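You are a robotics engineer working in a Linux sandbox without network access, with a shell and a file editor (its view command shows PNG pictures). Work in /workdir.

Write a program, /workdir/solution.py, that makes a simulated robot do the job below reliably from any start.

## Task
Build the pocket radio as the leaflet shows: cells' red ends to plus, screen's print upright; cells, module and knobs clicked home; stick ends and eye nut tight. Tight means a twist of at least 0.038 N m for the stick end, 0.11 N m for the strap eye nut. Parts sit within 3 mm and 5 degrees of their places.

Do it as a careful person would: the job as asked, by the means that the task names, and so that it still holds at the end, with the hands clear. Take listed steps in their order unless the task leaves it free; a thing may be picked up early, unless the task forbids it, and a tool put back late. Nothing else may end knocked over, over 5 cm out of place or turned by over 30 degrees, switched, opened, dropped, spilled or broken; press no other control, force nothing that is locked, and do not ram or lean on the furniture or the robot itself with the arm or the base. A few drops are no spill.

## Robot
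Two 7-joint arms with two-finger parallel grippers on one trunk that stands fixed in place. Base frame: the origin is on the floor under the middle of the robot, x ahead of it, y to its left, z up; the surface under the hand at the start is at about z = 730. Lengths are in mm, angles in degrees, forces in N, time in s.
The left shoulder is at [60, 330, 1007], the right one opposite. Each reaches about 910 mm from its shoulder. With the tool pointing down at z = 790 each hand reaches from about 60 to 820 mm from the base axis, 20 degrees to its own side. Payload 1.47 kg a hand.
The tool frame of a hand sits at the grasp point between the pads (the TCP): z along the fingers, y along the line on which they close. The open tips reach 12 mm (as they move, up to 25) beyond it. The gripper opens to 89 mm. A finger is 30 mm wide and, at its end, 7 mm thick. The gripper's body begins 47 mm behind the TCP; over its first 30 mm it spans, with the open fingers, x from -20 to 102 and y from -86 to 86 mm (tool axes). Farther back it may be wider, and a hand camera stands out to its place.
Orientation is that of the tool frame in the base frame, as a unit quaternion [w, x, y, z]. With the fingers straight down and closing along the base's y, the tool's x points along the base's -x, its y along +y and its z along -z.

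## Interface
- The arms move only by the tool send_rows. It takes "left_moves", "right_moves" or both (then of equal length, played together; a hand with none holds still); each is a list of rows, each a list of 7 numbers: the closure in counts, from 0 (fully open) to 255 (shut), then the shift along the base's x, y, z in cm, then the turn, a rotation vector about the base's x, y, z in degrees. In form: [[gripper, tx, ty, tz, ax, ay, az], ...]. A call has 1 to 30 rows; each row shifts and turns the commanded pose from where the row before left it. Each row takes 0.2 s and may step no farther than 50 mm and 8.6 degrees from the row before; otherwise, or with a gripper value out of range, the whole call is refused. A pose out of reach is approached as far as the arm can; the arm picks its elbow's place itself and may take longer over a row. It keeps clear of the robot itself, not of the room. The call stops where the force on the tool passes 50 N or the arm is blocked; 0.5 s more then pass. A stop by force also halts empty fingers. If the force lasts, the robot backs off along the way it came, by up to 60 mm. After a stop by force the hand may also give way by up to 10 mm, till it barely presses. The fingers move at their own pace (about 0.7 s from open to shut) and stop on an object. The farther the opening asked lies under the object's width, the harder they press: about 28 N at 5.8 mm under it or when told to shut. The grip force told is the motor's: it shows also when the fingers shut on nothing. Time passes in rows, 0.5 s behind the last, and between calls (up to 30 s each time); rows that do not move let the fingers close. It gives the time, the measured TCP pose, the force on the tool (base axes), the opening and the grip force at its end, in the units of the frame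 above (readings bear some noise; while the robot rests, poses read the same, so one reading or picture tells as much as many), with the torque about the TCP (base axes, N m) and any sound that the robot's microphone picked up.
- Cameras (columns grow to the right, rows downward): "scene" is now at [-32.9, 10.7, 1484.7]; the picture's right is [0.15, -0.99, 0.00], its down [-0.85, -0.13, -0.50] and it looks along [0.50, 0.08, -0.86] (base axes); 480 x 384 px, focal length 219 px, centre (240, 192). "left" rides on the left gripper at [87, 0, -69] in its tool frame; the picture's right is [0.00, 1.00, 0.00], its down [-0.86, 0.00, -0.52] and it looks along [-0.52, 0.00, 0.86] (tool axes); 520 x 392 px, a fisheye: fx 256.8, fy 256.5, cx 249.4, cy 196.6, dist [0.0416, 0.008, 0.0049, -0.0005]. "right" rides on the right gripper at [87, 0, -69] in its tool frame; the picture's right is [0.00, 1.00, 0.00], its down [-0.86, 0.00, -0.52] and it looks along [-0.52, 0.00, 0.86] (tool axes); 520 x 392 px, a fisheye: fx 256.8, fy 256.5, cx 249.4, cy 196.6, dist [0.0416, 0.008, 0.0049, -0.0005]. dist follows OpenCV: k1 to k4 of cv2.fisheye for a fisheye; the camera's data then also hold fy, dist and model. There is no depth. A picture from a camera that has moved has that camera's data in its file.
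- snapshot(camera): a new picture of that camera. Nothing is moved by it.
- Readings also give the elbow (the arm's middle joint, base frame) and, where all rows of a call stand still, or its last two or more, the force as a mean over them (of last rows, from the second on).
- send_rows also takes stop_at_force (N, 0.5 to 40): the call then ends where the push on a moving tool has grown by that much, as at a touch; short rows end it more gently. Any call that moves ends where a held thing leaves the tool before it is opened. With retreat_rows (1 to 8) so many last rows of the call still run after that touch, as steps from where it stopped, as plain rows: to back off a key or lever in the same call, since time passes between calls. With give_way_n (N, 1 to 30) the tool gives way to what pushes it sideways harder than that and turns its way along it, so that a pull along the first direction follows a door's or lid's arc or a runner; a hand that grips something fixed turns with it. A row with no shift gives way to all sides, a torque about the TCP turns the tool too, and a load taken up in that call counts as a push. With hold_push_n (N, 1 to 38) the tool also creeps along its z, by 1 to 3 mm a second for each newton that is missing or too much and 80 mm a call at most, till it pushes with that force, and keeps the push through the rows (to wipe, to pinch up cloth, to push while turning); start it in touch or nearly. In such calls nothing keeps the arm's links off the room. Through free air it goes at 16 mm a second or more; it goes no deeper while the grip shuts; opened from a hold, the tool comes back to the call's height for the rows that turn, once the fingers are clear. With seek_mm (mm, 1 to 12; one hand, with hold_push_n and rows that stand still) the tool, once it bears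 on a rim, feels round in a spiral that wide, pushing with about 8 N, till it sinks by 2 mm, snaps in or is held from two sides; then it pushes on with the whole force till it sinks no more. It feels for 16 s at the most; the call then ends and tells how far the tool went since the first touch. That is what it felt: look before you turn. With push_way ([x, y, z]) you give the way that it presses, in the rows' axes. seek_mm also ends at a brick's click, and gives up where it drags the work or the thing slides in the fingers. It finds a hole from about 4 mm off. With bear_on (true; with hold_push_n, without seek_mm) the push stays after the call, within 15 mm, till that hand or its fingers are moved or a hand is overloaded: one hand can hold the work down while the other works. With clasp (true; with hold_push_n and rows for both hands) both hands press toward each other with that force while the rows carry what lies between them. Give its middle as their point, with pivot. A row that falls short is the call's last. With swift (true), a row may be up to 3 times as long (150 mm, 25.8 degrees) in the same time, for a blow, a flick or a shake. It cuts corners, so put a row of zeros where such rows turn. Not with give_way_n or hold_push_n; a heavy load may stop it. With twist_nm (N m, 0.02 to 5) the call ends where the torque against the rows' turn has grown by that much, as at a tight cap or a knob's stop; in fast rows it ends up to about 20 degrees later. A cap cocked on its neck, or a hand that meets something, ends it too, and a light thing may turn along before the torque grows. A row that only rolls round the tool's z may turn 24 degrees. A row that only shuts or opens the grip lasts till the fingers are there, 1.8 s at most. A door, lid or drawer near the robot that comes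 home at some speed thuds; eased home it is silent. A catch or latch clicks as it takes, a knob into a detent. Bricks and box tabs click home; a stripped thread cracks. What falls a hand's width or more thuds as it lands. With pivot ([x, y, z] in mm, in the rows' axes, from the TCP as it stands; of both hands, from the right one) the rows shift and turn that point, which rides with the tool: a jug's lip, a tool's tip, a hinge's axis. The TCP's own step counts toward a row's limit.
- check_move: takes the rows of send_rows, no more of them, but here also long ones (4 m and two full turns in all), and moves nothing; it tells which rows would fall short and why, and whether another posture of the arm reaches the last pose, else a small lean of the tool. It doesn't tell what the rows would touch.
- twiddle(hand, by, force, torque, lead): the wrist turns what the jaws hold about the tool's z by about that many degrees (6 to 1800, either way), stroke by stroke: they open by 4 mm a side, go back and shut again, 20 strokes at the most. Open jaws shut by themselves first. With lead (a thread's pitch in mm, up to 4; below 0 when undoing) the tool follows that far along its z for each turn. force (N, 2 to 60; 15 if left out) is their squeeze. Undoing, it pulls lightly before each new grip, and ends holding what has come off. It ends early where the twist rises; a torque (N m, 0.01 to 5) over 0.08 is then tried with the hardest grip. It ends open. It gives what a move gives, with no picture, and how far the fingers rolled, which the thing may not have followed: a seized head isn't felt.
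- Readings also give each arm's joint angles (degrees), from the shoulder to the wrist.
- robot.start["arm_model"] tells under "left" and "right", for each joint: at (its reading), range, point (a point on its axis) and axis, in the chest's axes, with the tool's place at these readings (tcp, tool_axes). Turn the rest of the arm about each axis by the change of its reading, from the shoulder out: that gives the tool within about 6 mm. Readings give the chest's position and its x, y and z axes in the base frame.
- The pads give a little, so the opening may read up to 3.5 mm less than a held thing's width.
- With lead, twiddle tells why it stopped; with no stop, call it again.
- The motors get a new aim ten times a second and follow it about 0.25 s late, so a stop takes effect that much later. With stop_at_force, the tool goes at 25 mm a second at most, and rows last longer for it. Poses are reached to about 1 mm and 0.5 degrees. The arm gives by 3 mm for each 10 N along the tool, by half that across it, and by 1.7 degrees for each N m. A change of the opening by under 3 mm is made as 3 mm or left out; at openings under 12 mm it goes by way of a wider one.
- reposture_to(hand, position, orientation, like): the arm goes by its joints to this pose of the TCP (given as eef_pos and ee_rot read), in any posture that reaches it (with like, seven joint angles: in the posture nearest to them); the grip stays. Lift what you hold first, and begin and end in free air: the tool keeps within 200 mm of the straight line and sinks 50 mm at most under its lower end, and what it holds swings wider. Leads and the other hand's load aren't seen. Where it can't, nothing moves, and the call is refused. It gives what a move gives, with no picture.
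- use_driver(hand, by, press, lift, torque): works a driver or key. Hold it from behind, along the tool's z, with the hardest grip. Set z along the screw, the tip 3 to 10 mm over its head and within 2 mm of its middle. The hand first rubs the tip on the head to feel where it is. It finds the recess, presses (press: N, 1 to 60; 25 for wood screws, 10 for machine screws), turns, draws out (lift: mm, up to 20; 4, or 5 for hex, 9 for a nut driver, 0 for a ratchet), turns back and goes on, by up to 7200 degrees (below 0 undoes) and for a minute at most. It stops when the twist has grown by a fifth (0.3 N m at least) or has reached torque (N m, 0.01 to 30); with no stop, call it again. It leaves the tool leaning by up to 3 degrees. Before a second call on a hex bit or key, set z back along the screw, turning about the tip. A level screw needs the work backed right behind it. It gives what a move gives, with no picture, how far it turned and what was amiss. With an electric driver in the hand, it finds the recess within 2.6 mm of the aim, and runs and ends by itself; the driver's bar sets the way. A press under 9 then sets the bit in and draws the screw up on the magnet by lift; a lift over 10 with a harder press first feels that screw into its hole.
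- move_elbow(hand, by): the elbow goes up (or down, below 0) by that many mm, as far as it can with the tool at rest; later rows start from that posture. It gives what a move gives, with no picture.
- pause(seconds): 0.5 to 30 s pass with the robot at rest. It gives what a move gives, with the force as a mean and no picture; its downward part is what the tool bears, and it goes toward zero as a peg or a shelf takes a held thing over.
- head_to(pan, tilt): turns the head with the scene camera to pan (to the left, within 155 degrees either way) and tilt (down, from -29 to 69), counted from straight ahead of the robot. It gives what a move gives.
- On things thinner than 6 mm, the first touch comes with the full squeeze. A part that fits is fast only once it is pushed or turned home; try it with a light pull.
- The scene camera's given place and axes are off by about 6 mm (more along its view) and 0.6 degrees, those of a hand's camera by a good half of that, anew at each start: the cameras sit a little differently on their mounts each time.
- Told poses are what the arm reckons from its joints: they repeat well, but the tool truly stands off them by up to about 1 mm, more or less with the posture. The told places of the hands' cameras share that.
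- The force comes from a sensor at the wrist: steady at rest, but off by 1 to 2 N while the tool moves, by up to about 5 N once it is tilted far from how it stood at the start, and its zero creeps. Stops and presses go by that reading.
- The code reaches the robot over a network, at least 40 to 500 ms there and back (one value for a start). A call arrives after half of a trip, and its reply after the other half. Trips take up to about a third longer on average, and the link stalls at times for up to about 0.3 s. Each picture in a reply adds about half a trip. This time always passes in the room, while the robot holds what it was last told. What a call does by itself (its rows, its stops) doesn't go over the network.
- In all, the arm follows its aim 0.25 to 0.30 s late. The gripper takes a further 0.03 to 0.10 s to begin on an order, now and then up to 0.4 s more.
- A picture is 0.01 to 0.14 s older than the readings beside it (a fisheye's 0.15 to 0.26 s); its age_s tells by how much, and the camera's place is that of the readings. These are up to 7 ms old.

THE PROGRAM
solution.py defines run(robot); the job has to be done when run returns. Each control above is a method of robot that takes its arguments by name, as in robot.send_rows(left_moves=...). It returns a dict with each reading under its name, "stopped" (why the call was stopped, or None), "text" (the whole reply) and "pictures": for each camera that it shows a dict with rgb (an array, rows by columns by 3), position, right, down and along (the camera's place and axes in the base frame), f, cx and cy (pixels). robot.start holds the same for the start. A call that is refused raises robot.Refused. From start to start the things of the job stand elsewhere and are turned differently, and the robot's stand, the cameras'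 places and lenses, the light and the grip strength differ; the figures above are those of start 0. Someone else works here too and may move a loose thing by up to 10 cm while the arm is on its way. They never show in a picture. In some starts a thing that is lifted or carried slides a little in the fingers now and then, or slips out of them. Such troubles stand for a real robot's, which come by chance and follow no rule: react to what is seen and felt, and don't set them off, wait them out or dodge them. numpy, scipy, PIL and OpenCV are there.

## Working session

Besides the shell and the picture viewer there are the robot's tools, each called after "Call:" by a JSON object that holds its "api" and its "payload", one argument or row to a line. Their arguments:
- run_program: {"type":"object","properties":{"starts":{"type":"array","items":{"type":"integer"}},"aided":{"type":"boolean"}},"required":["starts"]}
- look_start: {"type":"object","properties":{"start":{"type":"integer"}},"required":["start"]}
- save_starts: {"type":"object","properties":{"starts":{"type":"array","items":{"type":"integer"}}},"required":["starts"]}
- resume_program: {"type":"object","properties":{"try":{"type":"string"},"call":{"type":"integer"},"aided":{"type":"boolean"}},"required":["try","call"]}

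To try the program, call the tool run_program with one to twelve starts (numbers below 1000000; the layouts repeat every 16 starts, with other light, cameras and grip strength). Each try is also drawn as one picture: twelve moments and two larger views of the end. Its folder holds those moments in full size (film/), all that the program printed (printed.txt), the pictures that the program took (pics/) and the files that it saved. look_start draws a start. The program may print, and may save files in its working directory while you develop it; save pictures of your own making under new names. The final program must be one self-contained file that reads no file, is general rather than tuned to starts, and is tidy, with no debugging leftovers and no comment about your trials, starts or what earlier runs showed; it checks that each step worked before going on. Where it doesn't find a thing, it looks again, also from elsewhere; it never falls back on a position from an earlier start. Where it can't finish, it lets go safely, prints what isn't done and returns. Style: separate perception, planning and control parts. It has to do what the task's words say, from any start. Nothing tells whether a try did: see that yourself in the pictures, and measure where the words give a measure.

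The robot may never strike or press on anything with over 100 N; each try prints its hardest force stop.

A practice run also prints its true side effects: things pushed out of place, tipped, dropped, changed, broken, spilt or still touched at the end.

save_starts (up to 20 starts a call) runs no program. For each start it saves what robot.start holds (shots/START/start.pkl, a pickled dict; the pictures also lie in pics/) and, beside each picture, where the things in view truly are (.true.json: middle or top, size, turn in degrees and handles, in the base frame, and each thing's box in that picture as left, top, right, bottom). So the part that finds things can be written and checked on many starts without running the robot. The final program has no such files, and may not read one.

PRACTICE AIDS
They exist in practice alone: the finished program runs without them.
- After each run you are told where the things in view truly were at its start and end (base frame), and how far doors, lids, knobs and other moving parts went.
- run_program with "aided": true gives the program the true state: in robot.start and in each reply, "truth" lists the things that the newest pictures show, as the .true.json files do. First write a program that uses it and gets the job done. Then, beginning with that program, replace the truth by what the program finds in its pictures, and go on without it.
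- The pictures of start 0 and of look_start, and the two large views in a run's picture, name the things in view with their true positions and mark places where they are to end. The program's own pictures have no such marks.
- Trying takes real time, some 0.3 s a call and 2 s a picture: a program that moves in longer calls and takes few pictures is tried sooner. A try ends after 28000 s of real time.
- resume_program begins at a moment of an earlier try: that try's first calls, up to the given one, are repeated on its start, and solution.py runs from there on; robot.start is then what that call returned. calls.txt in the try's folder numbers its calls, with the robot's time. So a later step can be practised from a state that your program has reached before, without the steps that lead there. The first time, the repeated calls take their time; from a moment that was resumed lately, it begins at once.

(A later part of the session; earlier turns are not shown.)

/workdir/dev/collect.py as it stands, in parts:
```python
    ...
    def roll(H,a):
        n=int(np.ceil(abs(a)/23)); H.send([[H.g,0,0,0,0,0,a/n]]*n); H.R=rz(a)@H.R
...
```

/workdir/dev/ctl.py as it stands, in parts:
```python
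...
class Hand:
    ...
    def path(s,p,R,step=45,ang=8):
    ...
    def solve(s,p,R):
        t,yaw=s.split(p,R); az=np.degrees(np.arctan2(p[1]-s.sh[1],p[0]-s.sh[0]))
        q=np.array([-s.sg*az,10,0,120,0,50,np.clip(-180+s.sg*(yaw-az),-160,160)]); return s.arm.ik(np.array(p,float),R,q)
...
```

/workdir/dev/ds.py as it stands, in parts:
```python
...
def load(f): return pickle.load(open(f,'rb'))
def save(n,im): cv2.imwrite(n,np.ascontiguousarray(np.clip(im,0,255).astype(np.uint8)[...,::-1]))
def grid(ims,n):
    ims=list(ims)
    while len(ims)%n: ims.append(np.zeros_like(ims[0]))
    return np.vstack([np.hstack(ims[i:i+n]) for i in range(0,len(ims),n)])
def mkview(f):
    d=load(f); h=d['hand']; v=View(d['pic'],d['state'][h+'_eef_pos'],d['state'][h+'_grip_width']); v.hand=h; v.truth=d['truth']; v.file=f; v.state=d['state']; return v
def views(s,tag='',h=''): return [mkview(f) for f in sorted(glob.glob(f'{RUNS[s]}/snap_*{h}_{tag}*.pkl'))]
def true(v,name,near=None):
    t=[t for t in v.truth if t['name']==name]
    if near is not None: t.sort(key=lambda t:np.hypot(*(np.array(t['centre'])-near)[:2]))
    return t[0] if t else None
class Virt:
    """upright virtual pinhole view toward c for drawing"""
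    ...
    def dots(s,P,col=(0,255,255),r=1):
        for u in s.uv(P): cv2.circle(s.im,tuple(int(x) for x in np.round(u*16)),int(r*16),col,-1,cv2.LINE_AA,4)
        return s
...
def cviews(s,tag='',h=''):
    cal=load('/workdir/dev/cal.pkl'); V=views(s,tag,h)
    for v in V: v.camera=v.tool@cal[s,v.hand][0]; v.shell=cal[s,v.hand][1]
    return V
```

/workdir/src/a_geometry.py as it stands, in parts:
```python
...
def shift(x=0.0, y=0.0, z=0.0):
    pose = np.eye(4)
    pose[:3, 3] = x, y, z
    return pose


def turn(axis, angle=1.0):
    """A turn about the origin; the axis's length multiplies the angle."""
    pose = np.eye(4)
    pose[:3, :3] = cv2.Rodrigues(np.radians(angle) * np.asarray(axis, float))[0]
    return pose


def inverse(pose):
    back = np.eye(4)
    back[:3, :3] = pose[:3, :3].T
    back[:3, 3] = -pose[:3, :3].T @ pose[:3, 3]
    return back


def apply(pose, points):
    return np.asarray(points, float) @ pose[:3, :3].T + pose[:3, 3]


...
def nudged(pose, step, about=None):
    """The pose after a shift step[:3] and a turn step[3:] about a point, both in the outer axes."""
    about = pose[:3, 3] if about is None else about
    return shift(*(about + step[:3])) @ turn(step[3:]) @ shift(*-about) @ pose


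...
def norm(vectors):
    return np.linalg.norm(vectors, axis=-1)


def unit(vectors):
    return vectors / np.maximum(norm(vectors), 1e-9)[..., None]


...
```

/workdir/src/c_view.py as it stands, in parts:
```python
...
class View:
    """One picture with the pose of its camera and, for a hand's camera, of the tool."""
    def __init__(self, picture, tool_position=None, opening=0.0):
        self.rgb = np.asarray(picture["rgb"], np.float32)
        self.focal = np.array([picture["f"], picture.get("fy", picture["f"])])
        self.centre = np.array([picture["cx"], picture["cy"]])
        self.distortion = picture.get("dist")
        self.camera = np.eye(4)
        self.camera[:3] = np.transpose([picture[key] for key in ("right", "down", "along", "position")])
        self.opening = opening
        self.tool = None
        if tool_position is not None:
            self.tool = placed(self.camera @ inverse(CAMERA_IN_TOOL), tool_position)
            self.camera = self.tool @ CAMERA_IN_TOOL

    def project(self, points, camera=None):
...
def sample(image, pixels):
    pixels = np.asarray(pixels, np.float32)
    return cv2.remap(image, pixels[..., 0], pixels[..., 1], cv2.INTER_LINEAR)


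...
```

View /workdir/pics/a.png

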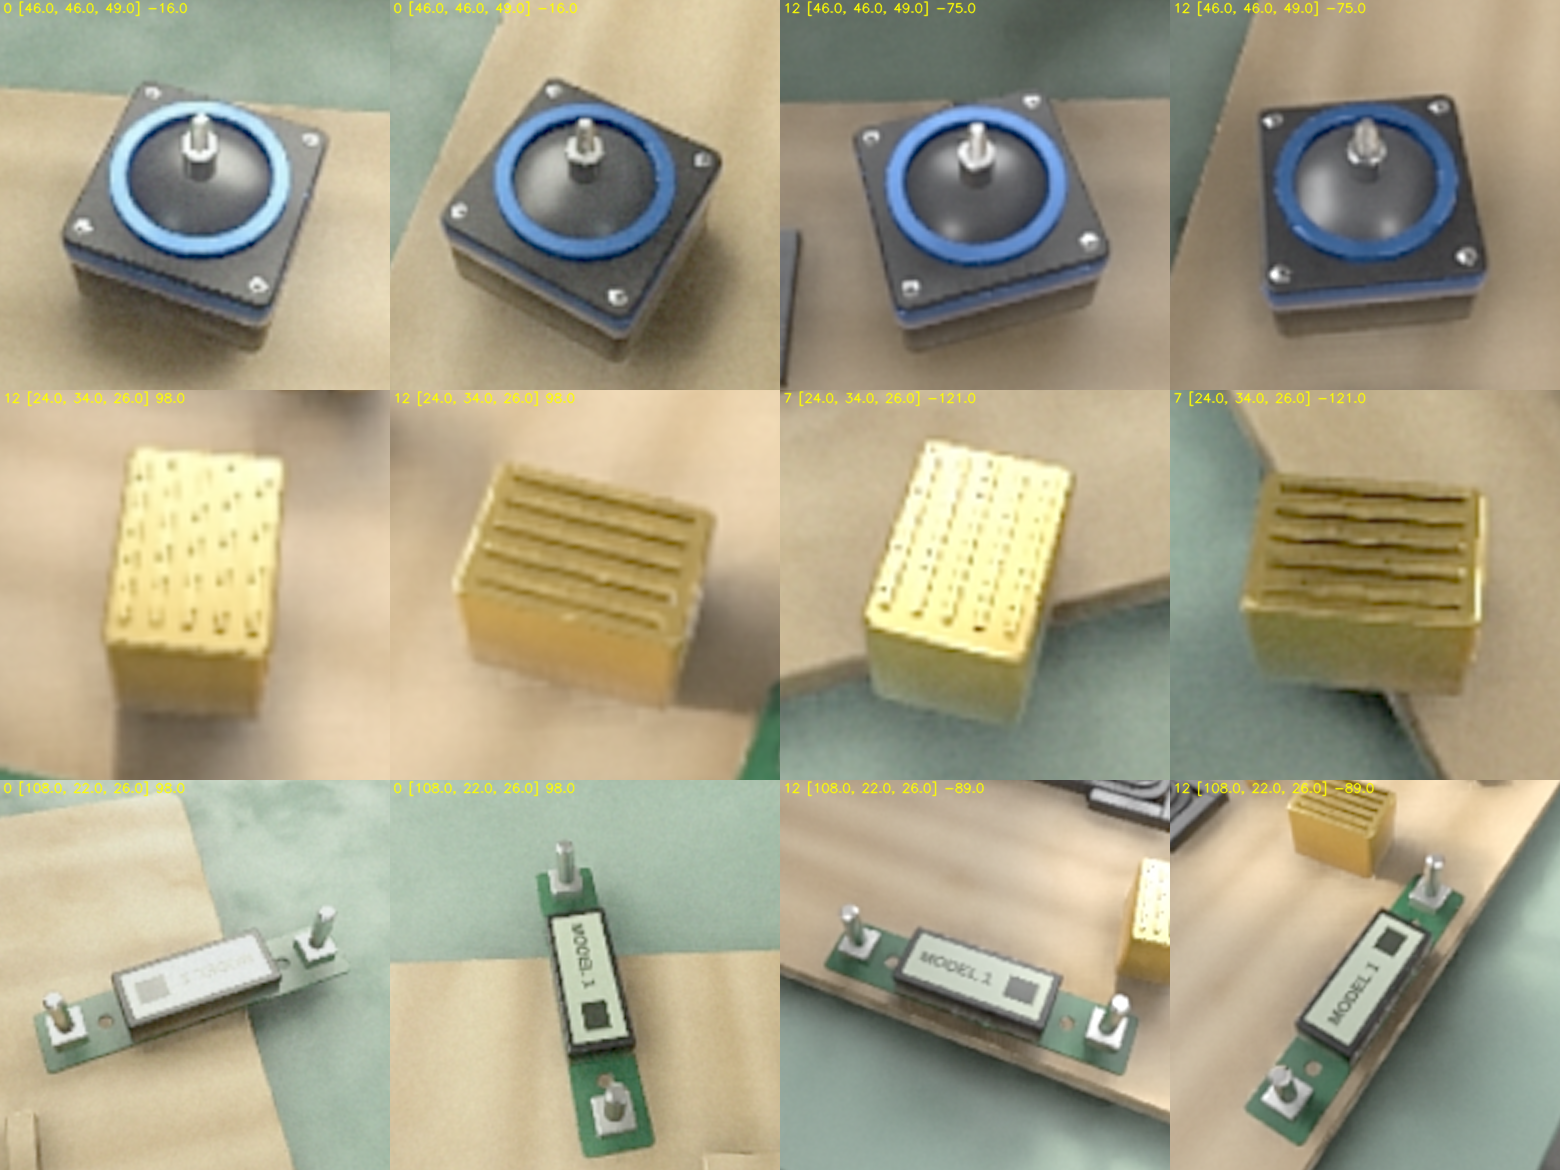

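View /workdir/pics/b.png

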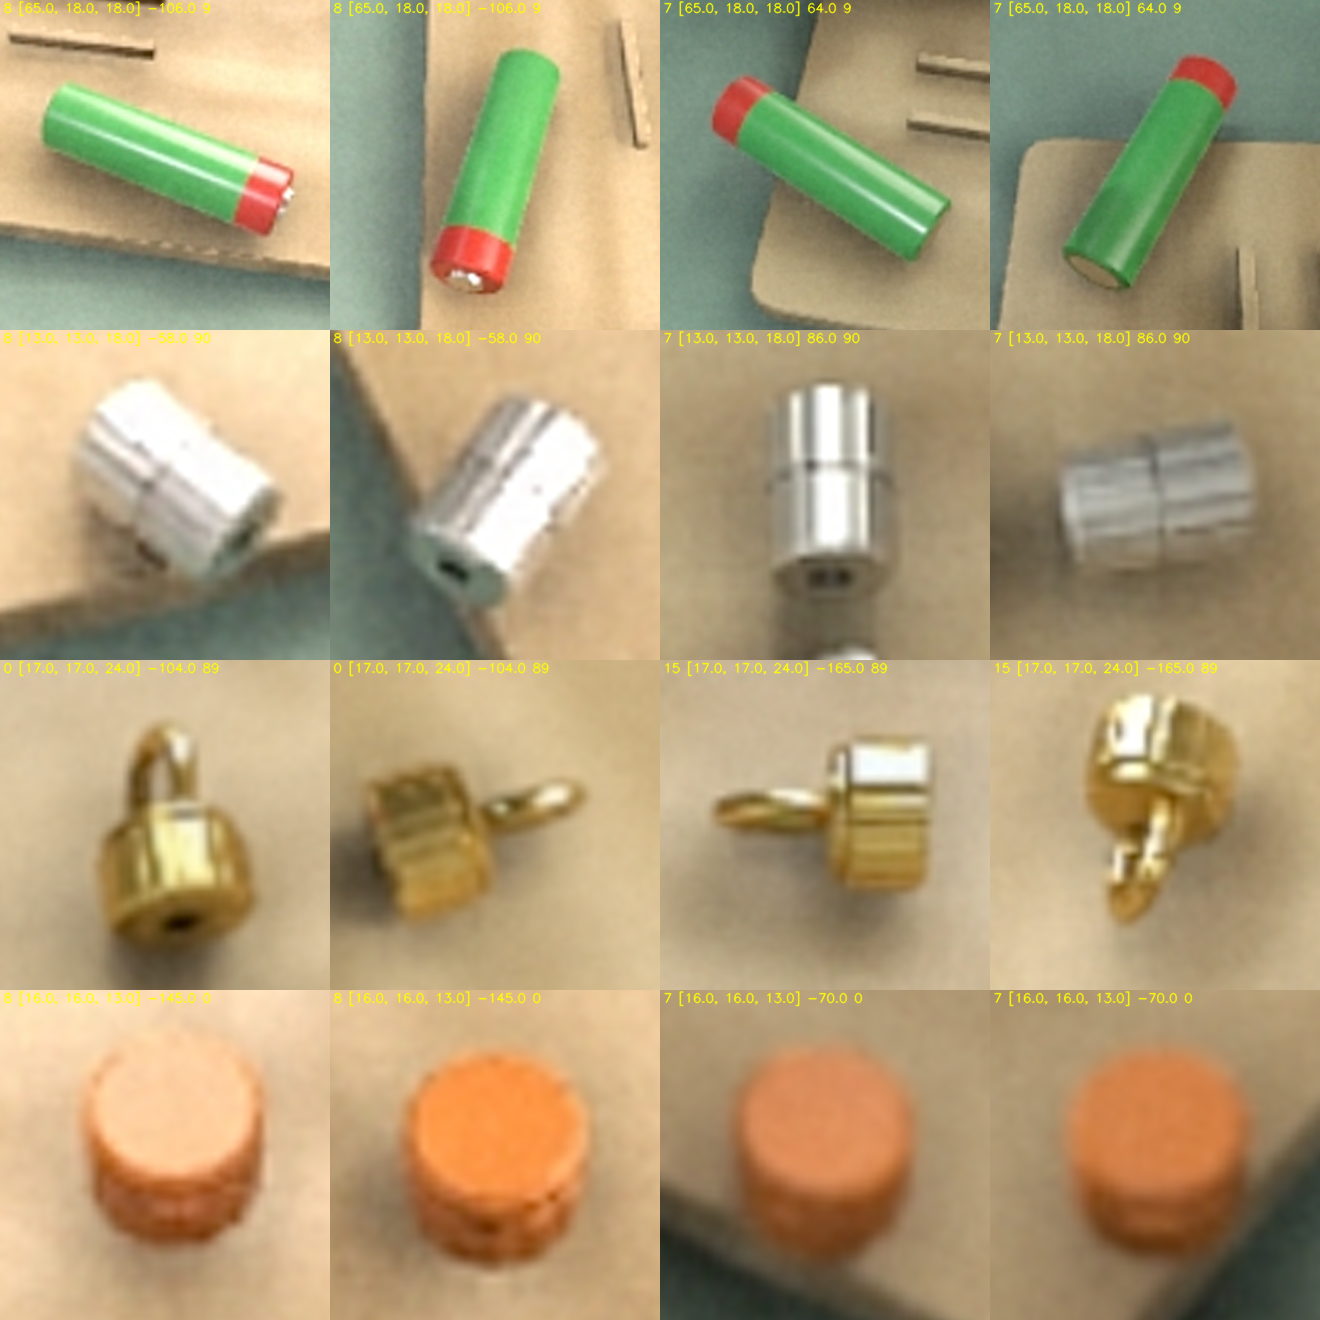

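```bash
cd /workdir && cat > src/b_models2.py <<'E'


def disc(diameter, x=0.0, y=0.0):
    angles = np.linspace(0, 2 * np.pi, 24 if diameter > 10 else 12, endpoint=False)
    return np.c_[x + diameter / 2 * np.cos(angles), y + diameter / 2 * np.sin(angles)]


def oblong(length, width, x=0.0, y=0.0, corner=0.0):
    angles = np.radians([0, 30, 60, 90] if corner else [45])
    return np.array([(x + sx * (length / 2 - corner) + corner * np.cos(a + k * np.pi / 2),
                      y + sy * (width / 2 - corner) + corner * np.sin(a + k * np.pi / 2))
                     for k, (sx, sy) in enumerate(((1, 1), (-1, 1), (-1, -1), (1, -1))) for a in angles])


def spaced(length, spacing):
    """Evenly spread fractions of a length, about the spacing apart."""
    count = max(1, int(length / spacing + 0.63))
    return (np.arange(count) + 0.5) / count


class Prism:
    """A convex outline drawn out along z; with no height, it is a print or a hole in a surface."""

    def __init__(self, outline, low, high, colour=None, pose=np.eye(4), edged=True):
        self.outline, self.low, self.high = outline, low, high
        self.colour, self.pose, self.edged = colour, pose, edged
        self.sides = np.c_[np.roll(outline, -1, 0) - outline, np.zeros(len(outline))]
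        self.outward = unit(np.cross(self.sides, Z))
        normals = np.vstack([self.outward, Z, -Z]) @ pose[:3, :3].T
        offsets = np.r_[(self.outward[:, :2] * outline).sum(1), high, -low] + normals @ pose[:3, 3]
        self.planes = np.c_[normals, -offsets]
        self.corners = apply(pose, [(*point, z) for z in (low, high) for point in outline])

    def clearance(self, points):
        """How far the points lie outside; below zero inside."""
        return (points @ self.planes[:, :3].T + self.planes[:, 3]).max(-1)

    def edges(self, spacing):
        """Points on the edges, each with its direction and the normals of the two faces that meet there."""
        found = []
        for i, (corner, side, out) in enumerate(zip(self.outline, self.sides, self.outward)):
            for fraction in spaced(norm(side), spacing):
                point = corner + fraction * side[:2]
                found.append([(*point, self.high), side / spacing * spaced(norm(side), spacing)[0] * 2,
                              out if self.high > self.low else -Z, Z])
                if self.high > self.low:
                    found.append([(*point, self.low), found[-1][1], out, -Z])
            if self.high - self.low > 2.5:
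                for fraction in spaced(self.high - self.low, spacing):
                    found.append([(*corner, self.low + fraction * (self.high - self.low)), Z, out, self.outward[i - 1]])
        found = np.array(found) @ self.pose[:3, :3].T
        found[:, 0] += self.pose[:3, 3]
        return found

    def skin(self, spacing):
        """Points spread over the faces, each with its normal."""
        least, size = self.outline.min(0), np.ptp(self.outline, axis=0)
        caps = [least + size * fractions for fractions in itertools.product(*(spaced(s, spacing) for s in size))]
        caps = [point for point in caps if ((point - self.outline) * self.outward[:, :2]).sum(1).max() < -0.8]
        found = [[(*point, self.high), Z] for point in caps]
        if self.high - self.low > 2.5:
            found += [[(*point, self.low), -Z] for point in caps]
            ends = np.cumsum(norm(self.sides))
            for along in spaced(ends[-1], spacing) * ends[-1]:
                i = np.searchsorted(ends, along)
                point = self.outline[i] + self.sides[i, :2] * (1 - (ends[i] - along) / norm(self.sides[i]))
                found += [[(*point, self.low + fraction * (self.high - self.low)), self.outward[i]]
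                          for fraction in spaced(self.high - self.low, spacing)]
        found = np.reshape(found, (-1, 2, 3)) @ self.pose[:3, :3].T
        found[:, 0] += self.pose[:3, 3]
        return found


class Shape:
    """A thing made of prisms, with the sample points by which it is fitted to pictures."""

    def __init__(self, prisms, spacing=None):
        self.solids = [prism for prism in prisms if prism.high > prism.low]
        self.planes = np.vstack([solid.planes for solid in self.solids])
        self.firsts = np.cumsum([0] + [len(solid.planes) for solid in self.solids[:-1]])
        self.corners = np.vstack([solid.corners for solid in self.solids])
        self.middle = (self.corners.min(0) + self.corners.max(0)) / 2
        self.radius = norm(self.corners - self.middle).max()
        if spacing:
            self.edges = np.vstack([prism.edges(spacing) for prism in prisms if prism.edged])
            skin, colours = [], []
            for i, prism in enumerate(prisms):
                points = prism.skin(1.4 * spacing)
                for cover in prisms[i + 1:]:
                    points = points[cover.clearance(points[:, 0]) > 0.8]
                if prism.colour:
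                    skin.append(points)
                    colours += [prism.colour] * len(points)
            self.skin, self.colours = np.vstack(skin), np.array(colours)

    def clearance(self, points):
        return np.min([solid.clearance(points) for solid in self.solids], 0)

    def hides(self, points, eye):
        """Which of the points the shape hides from the eye; all in the shape's own frame."""
        start = points @ self.planes[:, :3].T + self.planes[:, 3] + 0.15
        rate = (eye - points) @ self.planes[:, :3].T
        crossing = -start / np.where(np.abs(rate) < 1e-9, 1e-9, rate)
        enter = np.maximum.reduceat(np.where(rate <= -1e-9, crossing, 0.0), self.firsts, 1)
        leave = np.minimum.reduceat(np.where(rate > -1e-9, crossing, 1.0), self.firsts, 1)
        return (np.maximum(enter, 0) < np.minimum(leave, 1)).any(1)


def finger_reach(opening):
    """How far the fingertips stand beyond the TCP."""
    return np.interp(opening, [0, 8, 19, 33, 47, 68, 89], [24.6, 25.2, 25.4, 24.8, 23.3, 19.0, 12.1])


def gripper_shape(opening):
    tip, half = finger_reach(opening), opening / 2
    prisms = [Prism(oblong(46, 172, 3), -77, -47), Prism(oblong(122, 90, 41), -110, -47)]
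    for side in (1, -1):
        prisms += [Prism(oblong(30, 7, 0, side * (half + 3.5)), tip - 40, tip),
                   Prism(oblong(20, 12, 0, side * (half + 6)), tip - 40, tip - 6),
                   Prism(oblong(30, 38, 0, side * (half + 22)), -47, tip - 34)]
    return Shape(prisms)
E
cat > src/e_fit.py <<'E'


def edge_tensor(rgb):
    """Per pixel, how strongly the colour changes in each direction, apart from the local brightness."""
    mixed = rgb @ np.float32([[0.33, 1.1, 0.0], [0.34, -1.1, 1.0], [0.33, 0.0, -1.0]])
    mixed = cv2.GaussianBlur(mixed, (0, 0), 0.6)
    level = cv2.GaussianBlur(mixed[..., 0], (0, 0), 7)[..., None] + 25
    gx, gy = (cv2.Sobel(mixed, cv2.CV_32F, *order, ksize=3, scale=1 / 8) / level for order in ((1, 0), (0, 1)))
    return np.dstack([(gx * gx).sum(2), (gx * gy).sum(2), (gy * gy).sum(2)])


def edge_strength(tensor, pixels, normals):
    """The strength of edges that run square to the normals; pixels is (points, samples, 2)."""
    xx, xy, yy = np.moveaxis(sample(tensor, pixels), -1, 0)
    nx, ny = normals.astype(np.float32).T[..., None]
    across = xx * nx * nx + 2 * xy * nx * ny + yy * ny * ny
    return np.sqrt(np.maximum(2 * across - xx - yy, 0))


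def in_sight(view, points, blockers):
    """Which points lie in the picture and are not hidden by the gripper or the blockers."""
    pixels = view.project(points)
    height, width = view.rgb.shape[:2]
    seen = ((pixels > 4) & (pixels < (width - 5, height - 5))).all(1) & (norm(pixels - view.centre) < 290)
    for shape, pose in [*blockers, (view.gripper, view.tool)]:
        back = inverse(pose)
        seen &= ~shape.hides(apply(back, points), apply(back, view.camera[:3, 3]))
    return seen


def outline_in(view, shape, pose, blockers=()):
    """The shape's visible edge points, with their pixels, their normals in the picture and their weights."""
    point, tangent, first, second = np.moveaxis(shape.edges, 1, 0)
    sight = unit(apply(inverse(pose), view.camera[:3, 3]) - point)
    facing = np.sort([(sight * first).sum(1), (sight * second).sum(1)], 0)
    rim = (facing[0] <= 0) & (facing[1] > 0)
    crease = (facing[0] > 0) & ((first * second).sum(1) < 0.5)
    chosen = np.flatnonzero(rim | crease)
    chosen = chosen[in_sight(view, apply(pose, point[chosen]), [*blockers, (shape, pose)])]
    points = apply(pose, point[chosen])
    pixels = view.project(points)
    along = view.project(apply(pose, point[chosen] + tangent[chosen])) - pixels
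    weights = norm(along) * np.where(rim[chosen], 1.0, 0.5)
    outline_in.chosen=chosen
    return points, pixels, unit(along) @ [[0, 1], [-1, 0]], weights


def edge_offsets(view, pixels, normals, reach):
    """How far along each normal the likeliest edge lies, and how clear it is, from 0 to 1."""
    steps = np.arange(-reach - 0.5, reach + 0.6, 0.5)
    profile = edge_strength(view.tensor, pixels[:, None] + steps[:, None] * normals[:, None], normals)
    before, here, after = profile[:, :-2], profile[:, 1:-1], profile[:, 2:]
    merit = np.sqrt(here) * np.exp(-(steps[1:-1] / reach) ** 2) * (here > before) * (here >= after)
    best = np.arange(len(pixels)), merit.argmax(1)
    bend = np.minimum(before - 2 * here + after, -1e-9)[best]
    offsets = steps[1:-1][best[1]] + 0.25 * np.clip((before - after)[best] / bend, -1, 1)
    return offsets, np.tanh(here[best] / 0.06) ** 2 * (merit[best] > 0)


def refine(shape, pose, views, frame, spread, blockers=(), reaches=(4, 3, 2, 1.5)):
    """Moves the shape until its edges lie on those of the views.

    The spread tells how far the pose may be off, in shifts and turns along the frame's axes.
    """
    axes = np.kron(np.eye(2), frame[:3, :3])
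    about, start, step = frame[:3, 3], pose, np.zeros(6)
    for reach in reaches:
        slopes, offsets, weights = [np.zeros((0, 6))], [], []
        for view in views:
            points, pixels, normals, weight = outline_in(view, shape, pose, blockers)
            if len(points):
                offset, clarity = edge_offsets(view, pixels, normals, reach)
                pull = np.transpose([((view.project(points + 0.1 * axis) - pixels) * normals).sum(1) * 10
                                     for axis in (X, Y, Z)])
                slopes.append(np.c_[pull, np.radians(np.cross(points - about, pull))] @ axes)
                offsets += [*offset]
                weights += [*(weight * clarity)]
        slopes, offsets, change = np.vstack(slopes), np.array(offsets), np.zeros(6)
        for _ in range(4):
            trust = weights / (1 + ((offsets - slopes @ change) / (0.35 * reach)) ** 2)
            change = np.linalg.solve((slopes.T * trust) @ slopes + np.diag(np.power(spread, -2.0)),
                                     (slopes.T * trust) @ offsets - step * np.power(spread, -2.0))
        step += change
        pose = nudged(start, axes @ step, about)
    return pose


def edge_scores(view, shape, pose, shifts, blockers=(), tensor=None):
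    """The summed support for the shape's edges at each shift of the pose, and the most it could be."""
    points, pixels, normals, weights = outline_in(view, shape, pose, blockers)
    if not len(points):
        return np.zeros(len(shifts)), 0.0
    middle = apply(pose, shape.middle)
    slides = view.project(middle + shifts) - view.project(middle)
    strength = edge_strength(view.tensor if tensor is None else tensor, pixels[:, None] + slides, normals)
    return weights @ np.tanh(strength / 0.07), weights.sum()
E
python3 - <<'E'
s=open('/workdir/src/c_view.py').read()
s=s.replace("""        self.opening = opening
""","""        self.gripper = gripper_shape(opening)
        self.tensor = edge_tensor(self.rgb)
""")
open('/workdir/src/c_view.py','w').write(s)
E
cat > dev/dims.py <<'E'
from ds import *
ALONG_Y=turn(X,-90)
def build(k,d):
    g=type('D',(),d)
    if k=='cell': return Shape([Prism(disc(g.d),g.band,g.a,'green',ALONG_Y),Prism(disc(g.d),g.b,g.band,'red',ALONG_Y),Prism(disc(6),-32.5,g.b,None,ALONG_Y,edged=False)],3)
    if k=='module': return Shape([Prism(oblong(g.l,g.w),0,g.h,'brass')],3)
    if k=='screen': return Shape([Prism(oblong(g.w,g.l,corner=2.5),0,g.t,'pcb'),Prism(oblong(g.bw,g.bl),g.t,g.bh,'dark'),Prism(oblong(g.lw,g.ll),g.bh,g.bh,'lcd'),Prism(oblong(g.iw,g.il,0,g.iy),g.bh,g.bh,'dark')]+
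        [p for s in(1,-1) for p in(Prism(oblong(g.pw,g.pw,0,s*g.py),g.t,g.ph,'steel'),Prism(disc(g.sd,0,s*g.py),g.ph,g.sh,'steel'),Prism(disc(g.hd,0,s*g.hy),g.t,g.t))],3)
    if k in('red','blue'): return Shape([Prism(oblong(g.w,g.w,corner=3),0,g.h,'dark'),Prism(disc(g.ro),g.h,g.rh,k),Prism(disc(g.ri),g.rh,g.rh,'dark'),Prism(disc(g.nd),g.rh,g.nh,None,edged=False),Prism(disc(g.sd),g.nh,g.sh,'steel')]+[Prism(disc(g.cd,sx*g.c,sy*g.c),g.h+.6,g.h+.6) for sx in(1,-1) for sy in(1,-1)],4)
    if k=='face': return Shape([Prism(oblong(g.w,g.l,corner=g.r),0,g.h,'white'),Prism(oblong(g.ww,g.wl,g.wx),g.h,g.h),Prism(oblong(g.bl,g.bw,g.bx,corner=g.br),g.h,g.bh,'dark'),Prism(disc(g.dd,g.dx),g.bh,g.bh,'white'),Prism(disc(g.nd,g.nx),g.bh,g.bh)]+[p for s in(1,-1) for p in(Prism(disc(g.gd,g.gx,s*g.gy),g.h,g.h),Prism(disc(g.kd,g.kx,s*g.ky),g.h,g.h))],6)
    if k=='knob': return Shape([Prism(disc(g.d),0,g.h,'orange')],2)
    if k=='stick': return Shape([Prism(disc(g.d),0,g.h,'steel')],2)
    if k=='nut': return Shape([Prism(disc(g.d),0,g.h,'brass'),Prism(disc(g.rd,0,g.rz),-g.rt/2,g.rt/2,None,turn(X,90))],2)
DIMS={'cell':dict(d=18,a=32.5,band=-21.5,b=-31.5),'module':dict(l=34,w=24,h=25),
'screen':dict(w=22,l=108,t=1.6,bw=21,bl=54,bh=16,lw=16,ll=49,iw=9,il=9,iy=-14,pw=11,py=46,ph=8,sd=5.5,sh=26,hd=5,hy=32),
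'gimbal':dict(w=46,h=28,ro=39,ri=32,rh=30,nd=7,nh=40,sd=4,sh=49,cd=4,c=19),
'face':dict(w=130,l=158,r=12,h=29,ww=17,wl=52,wx=-12,bl=46,bw=30,bx=27,br=4,bh=38,dd=11,dx=36,nd=6,nx=12,gd=40,gx=29,gy=44,kd=9,kx=-12,ky=46),
'knob':dict(d=16,h=13),'stick':dict(d=13,h=18),'nut':dict(d=17,h=11,rd=13.5,rz=17.5,rt=2.5)}
if os.path.exists('/workdir/dev/dims.pkl'): 
    for k,d in load('/workdir/dev/dims.pkl').items(): DIMS[k].update(d)
NAMES={'lithium cell':'cell','link module':'module','screen board':'screen','throttle gimbal':'red','pitch gimbal':'blue','radio face shell':'face','trim knob':'knob','stick end':'stick','strap eye nut':'nut'}
def dk(k): return 'gimbal' if k in('red','blue') else k
def items():
    for s in range(16):
        for n,k in NAMES.items():
            V=cviews(s,n.replace(' ','-'))
            for i in range(0,len(V),2): yield s,n,k,V[i:i+2],true(V[i],n,V[i].tool[:3,3])
def score(S,pose,V): 
    r=[edge_scores(v,S,pose,np.zeros((1,3))) for v in V]; return sum(a[0] for a,b in r)/sum(b for a,b in r)
E
cat > /tmp/t.py <<'E'
import sys; sys.path.insert(0,'/workdir/dev')
from dims import *
import time
fits=[]; t0=time.time()
for s,n,k,V,t in items():
    S=build(k,DIMS[dk(k)]); c=np.array(t['centre'])
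    if k in('stick','nut'):
        if abs(t['tilt']-90)>3: continue
        R=[turn(Z,t['yaw']+a)@turn(Y,90)@turn(Z,b) for a in(90,-90) for b in((0,45,90,135) if k=='nut' else(0,))]
    elif k=='cell': R=[turn(Z,t['yaw']+a) for a in(90,-90)]
    else:
        if t['tilt']>1: continue
        R=[turn(Z,t['yaw']+90)]
    P=[refine(S,shift(*c)@r@shift(*-S.middle),V,shift(*c),[1,1,.5,1,1,2]) for r in R]
    sc=[score(S,p,V) for p in P]; p=P[int(np.argmax(sc))]
    fits.append((s,n,k,[v.file for v in V],p,max(sc),apply(p,S.middle)-c))
print(time.time()-t0)
pickle.dump(fits,open('/workdir/dev/fits.pkl','wb'))
ims=[]
for k in NAMES.values():
    F=[f for f in fits if f[2]==k]; print(k,len(F),np.percentile([f[5] for f in F],[0,50,100]),np.mean([f[6] for f in F],0),np.std([f[6] for f in F],0))
    if k=='red': continue
    f=max(F,key=lambda f:f[5]); S=build(k,DIMS[dk(k)])
    for v in cviews(f[0],f[1].replace(' ','-')):
        if v.file in f[3]: ims.append(Virt(v,apply(f[4],S.middle),S.radius*2.3,390).dots(outline_in(v,S,f[4])[0],(255,0,255),1.2).im)
save('/workdir/pics/a.png',grid(ims,4))
E
python3 /tmp/t.py
```

```text
12.256136655807495
cell 32 [nan nan nan] [0. 0. 0.] [0. 0. 0.]
module 15 [nan nan nan] [0. 0. 0.] [0. 0. 0.]
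screen 12 [nan nan nan] [0. 0. 0.] [0. 0. 0.]
red 10 [nan nan nan] [0. 0. 0.] [0. 0. 0.]
blue 16 [nan nan nan] [0. 0. 0.] [0. 0. 0.]
face 14 [nan nan nan] [0. 0. 0.] [0. 0. 0.]
knob 32 [nan nan nan] [0. 0. 0.] [0. 0. 0.]
stick 33 [nan nan nan] [ 0. -0.  0.] [0. 0. 0.]
nut 14 [nan nan nan] [0. 0. 0.] [0. 0. 0.]/workdir/dev/dims.py:29: RuntimeWarning: invalid value encountered in scalar divide
  r=[edge_scores(v,S,pose,np.zeros((1,3))) for v in V]; return sum(a[0] for a,b in r)/sum(b for a,b in r)
```

View /workdir/pics/a.png

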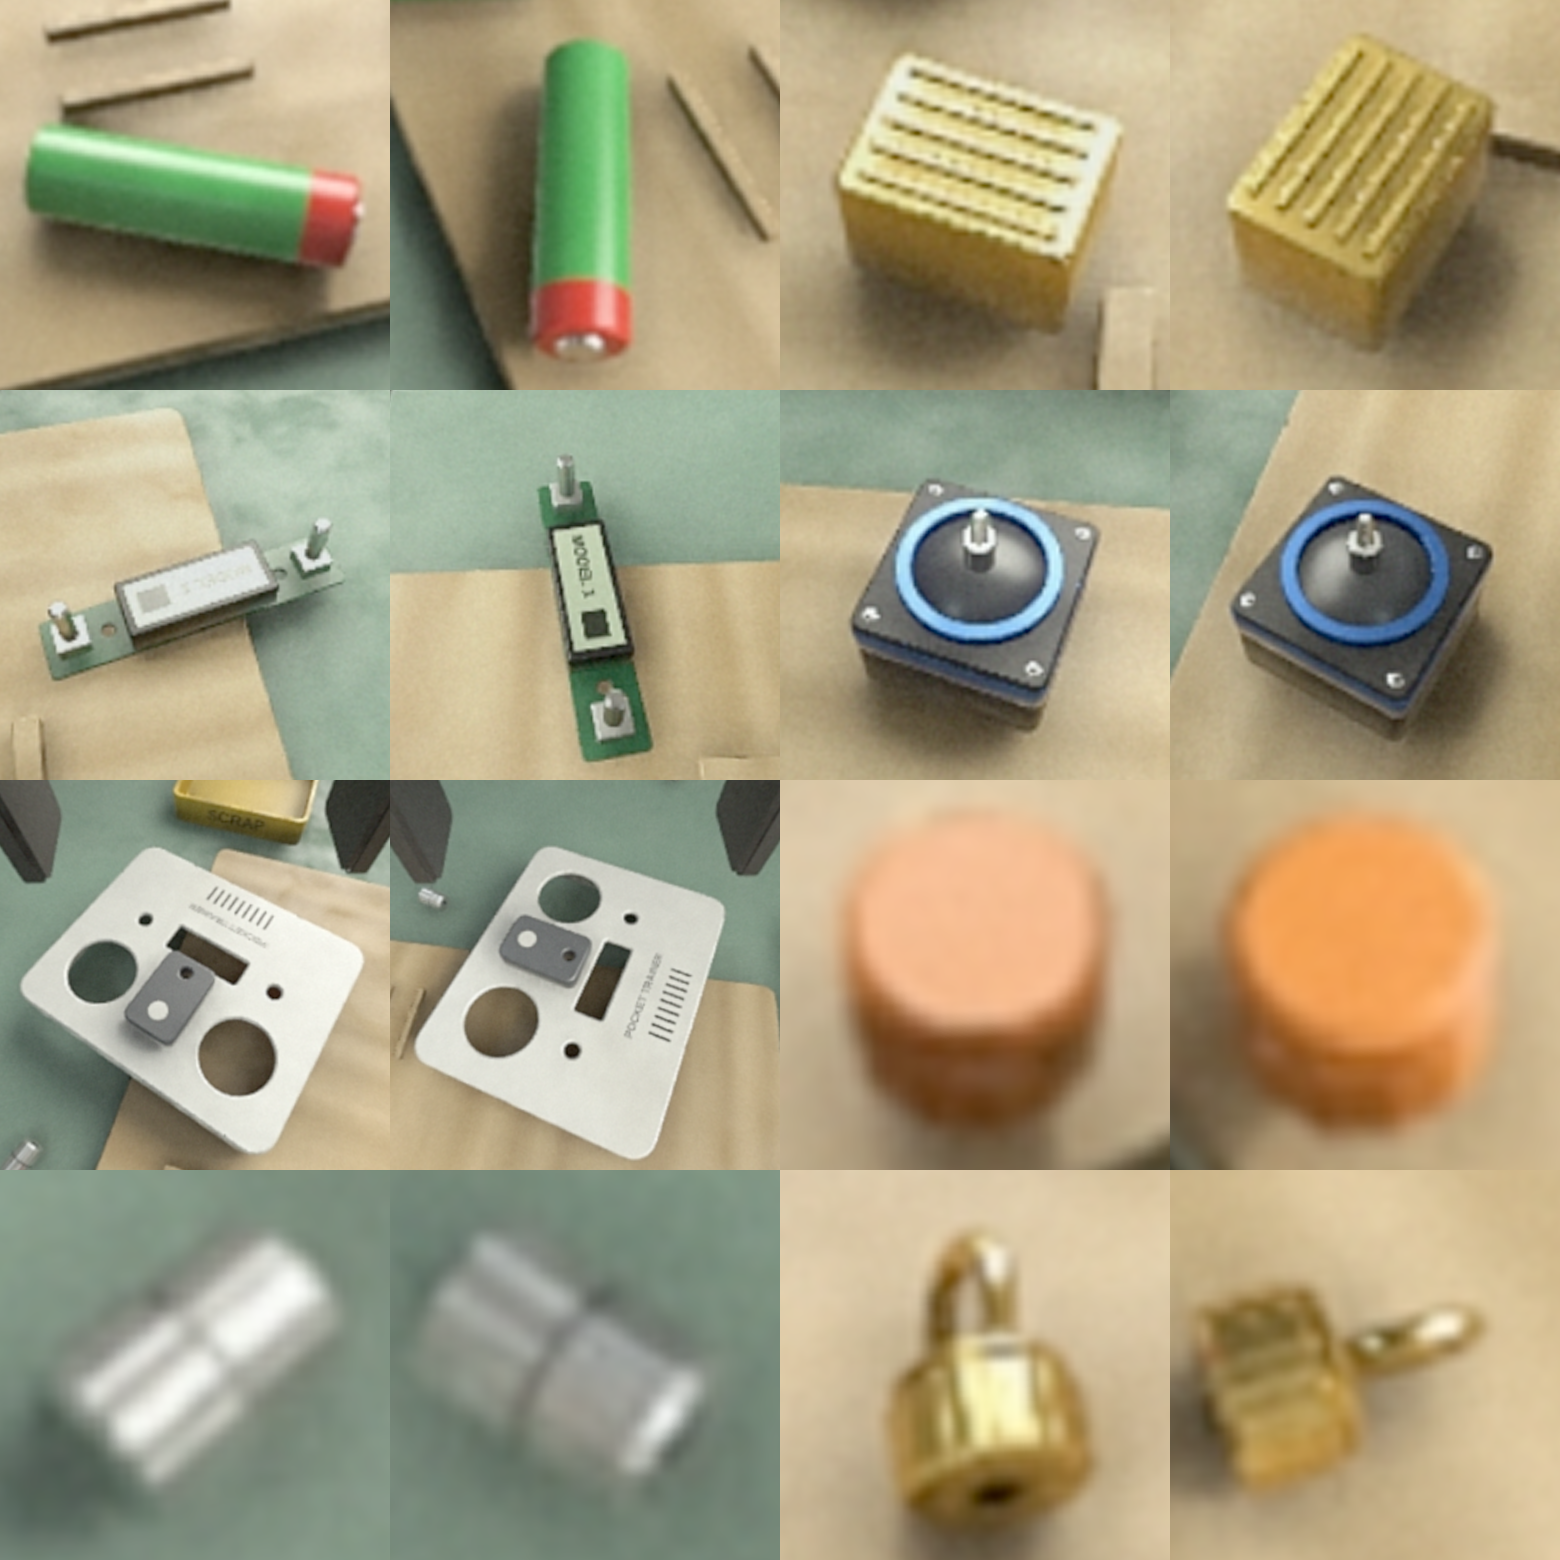

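```bash
cd /workdir && ls runs/005_start0 | grep -v cal | head -20; python3 - <<'E'
s=open('/workdir/src/b_models2.py').read()
s=s[:s.index('def gripper_shape')]+'''def finger_prisms(opening):
    """The two fingers with their links, in the tool's frame."""
    tip, half = finger_reach(opening), opening / 2
    return [prism for side in (1, -1) for prism in (
        Prism(oblong(30, 7, 0, side * (half + 3.5)), tip - 40, tip),
        Prism(oblong(20, 12, 0, side * (half + 6)), tip - 40, tip - 6),
        Prism(oblong(36, 30, 0, side * (half + 15)), -47, tip - 32))]


PALM = Prism(oblong(46, 172, 3), -150, -47)
HAND_CAMERA = Prism(oblong(76, 90, 64), -110, -47)
'''
open('/workdir/src/b_models2.py','w').write(s)
s=open('/workdir/src/c_view.py').read()
s=s.replace("gripper_shape(opening)","Shape([PALM, *finger_prisms(opening)])")
open('/workdir/src/c_view.py','w').write(s)
E
cat > /tmp/t.py <<'E'
import sys; sys.path.insert(0,'/workdir/dev')
from ds import *
cal=load('/workdir/dev/cal.pkl')
fs=[glob.glob(p)[0] for p in('runs/009_start0/snap_05*','runs/009_start0/snap_10*','runs/009_start0/snap_06*')]+[f for f in sorted(glob.glob('runs/007_start0/snap*gimbal*'))][:1]+[views(0,'cal','left')[0].file]
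fs+=[sorted(glob.glob('runs/007_start0/snap*gimbal*'))[1]]
ims=[]
for f in fs:
    d=load(f); d.setdefault('hand','left' if '_left_' in f else 'right'); h=d['hand']; w=d['state'][h+'_grip_width']
    v=View(d['pic'],d['state'][h+'_eef_pos'],w); v.camera=v.tool@cal[0,h][0]
    im=cv2.resize((255*(v.rgb/255)**.5).astype(np.uint8),None,fx=2,fy=2,interpolation=cv2.INTER_CUBIC)
    S=Shape([PALM,*finger_prisms(w)],2); v.gripper=Shape([Prism(disc(1),-500,-499)])
    for u in outline_in(v,S,v.tool)[1]: cv2.circle(im,tuple(int(x) for x in (u*2+.5).round()),1,(255,0,255),-1)
    ims.append(im[300:,130:880]); cv2.putText(ims[-1],str(w),(5,20),0,.7,(255,255,0),2)
save('pics/a.png',grid(ims,2))
E
python3 /tmp/t.py
```

```text
film
film.png
pics
printed.txt
snap_01_right_g0.pkl
snap_02_right_g60.pkl
snap_03_right_g120.pkl
snap_04_right_g160.pkl
snap_05_right_g200.pkl
snap_06_right_g230.pkl
snap_07_right_g255.pkl
solution.pyTraceback (most recent call last):
  File "/tmp/t.py", line 5, in <module>
    fs+=[sorted(glob.glob('runs/007_start0/snap*gimbal*'))[1]]
         ~~~~~~~~~~~~~~~~~~~~~~~~~~~~~~~~~~~~~~~~~~~~~~~~~^^^
IndexError: list index out of range
```

View /workdir/pics/a.png

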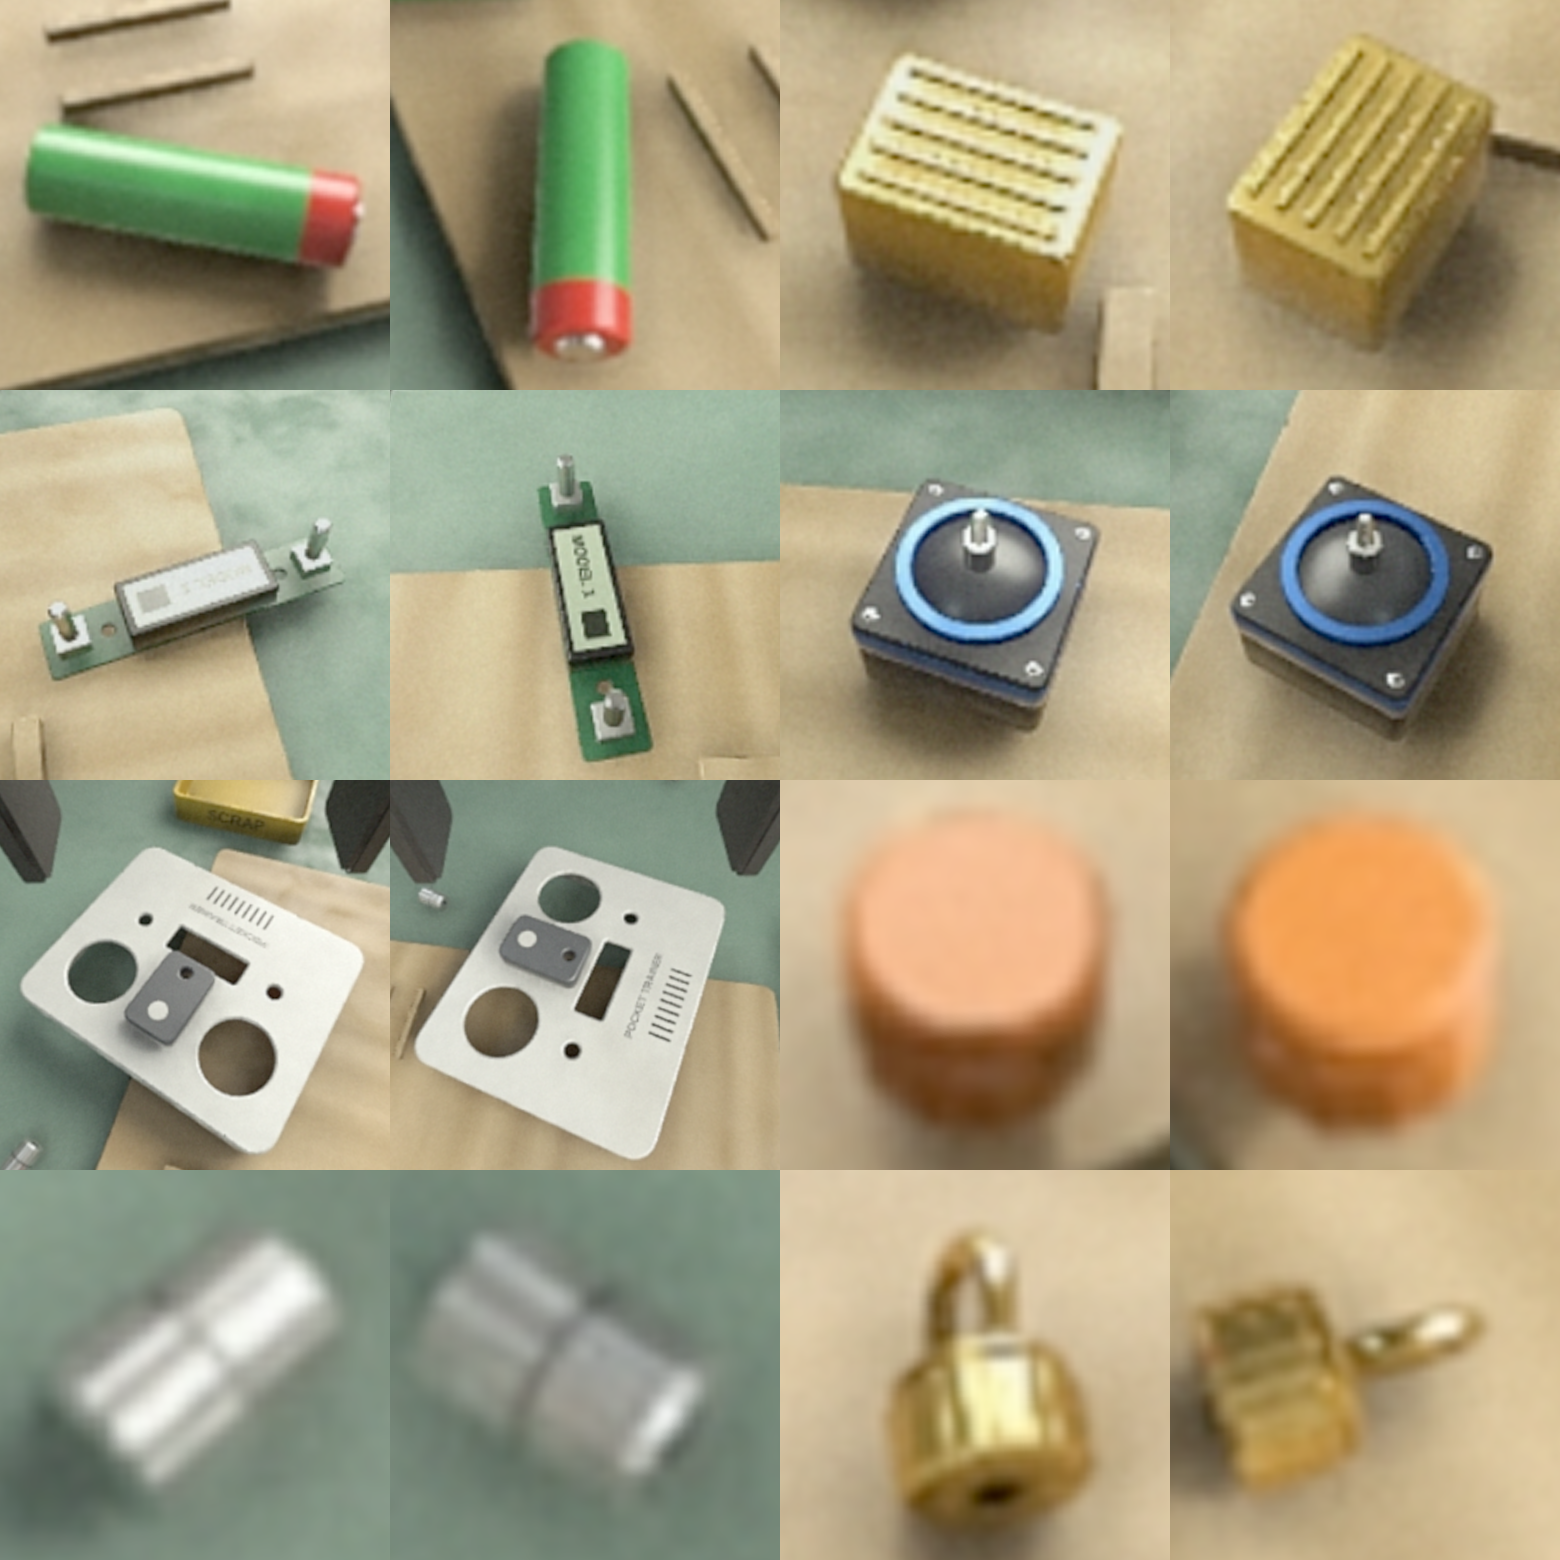

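```bash
cd /workdir && sed -i "4,5d" /tmp/t.py && sed -i "3a fs=[glob.glob(p)[0] for p in('runs/009_start0/snap_05*','runs/009_start0/snap_06*','runs/005_start0/snap_03*')]+[views(0,'cal','left')[0].file]" /tmp/t.py && python3 /tmp/t.py && ls runs/007_start0 | tr '\n' ' '
```

```text
Traceback (most recent call last):
  File "/tmp/t.py", line 10, in <module>
    S=Shape([PALM,*finger_prisms(w)],2); v.gripper=Shape([Prism(disc(1),-500,-499)])
  File "src", line 192, in __init__
ValueError: need at least one array to concatenate
```

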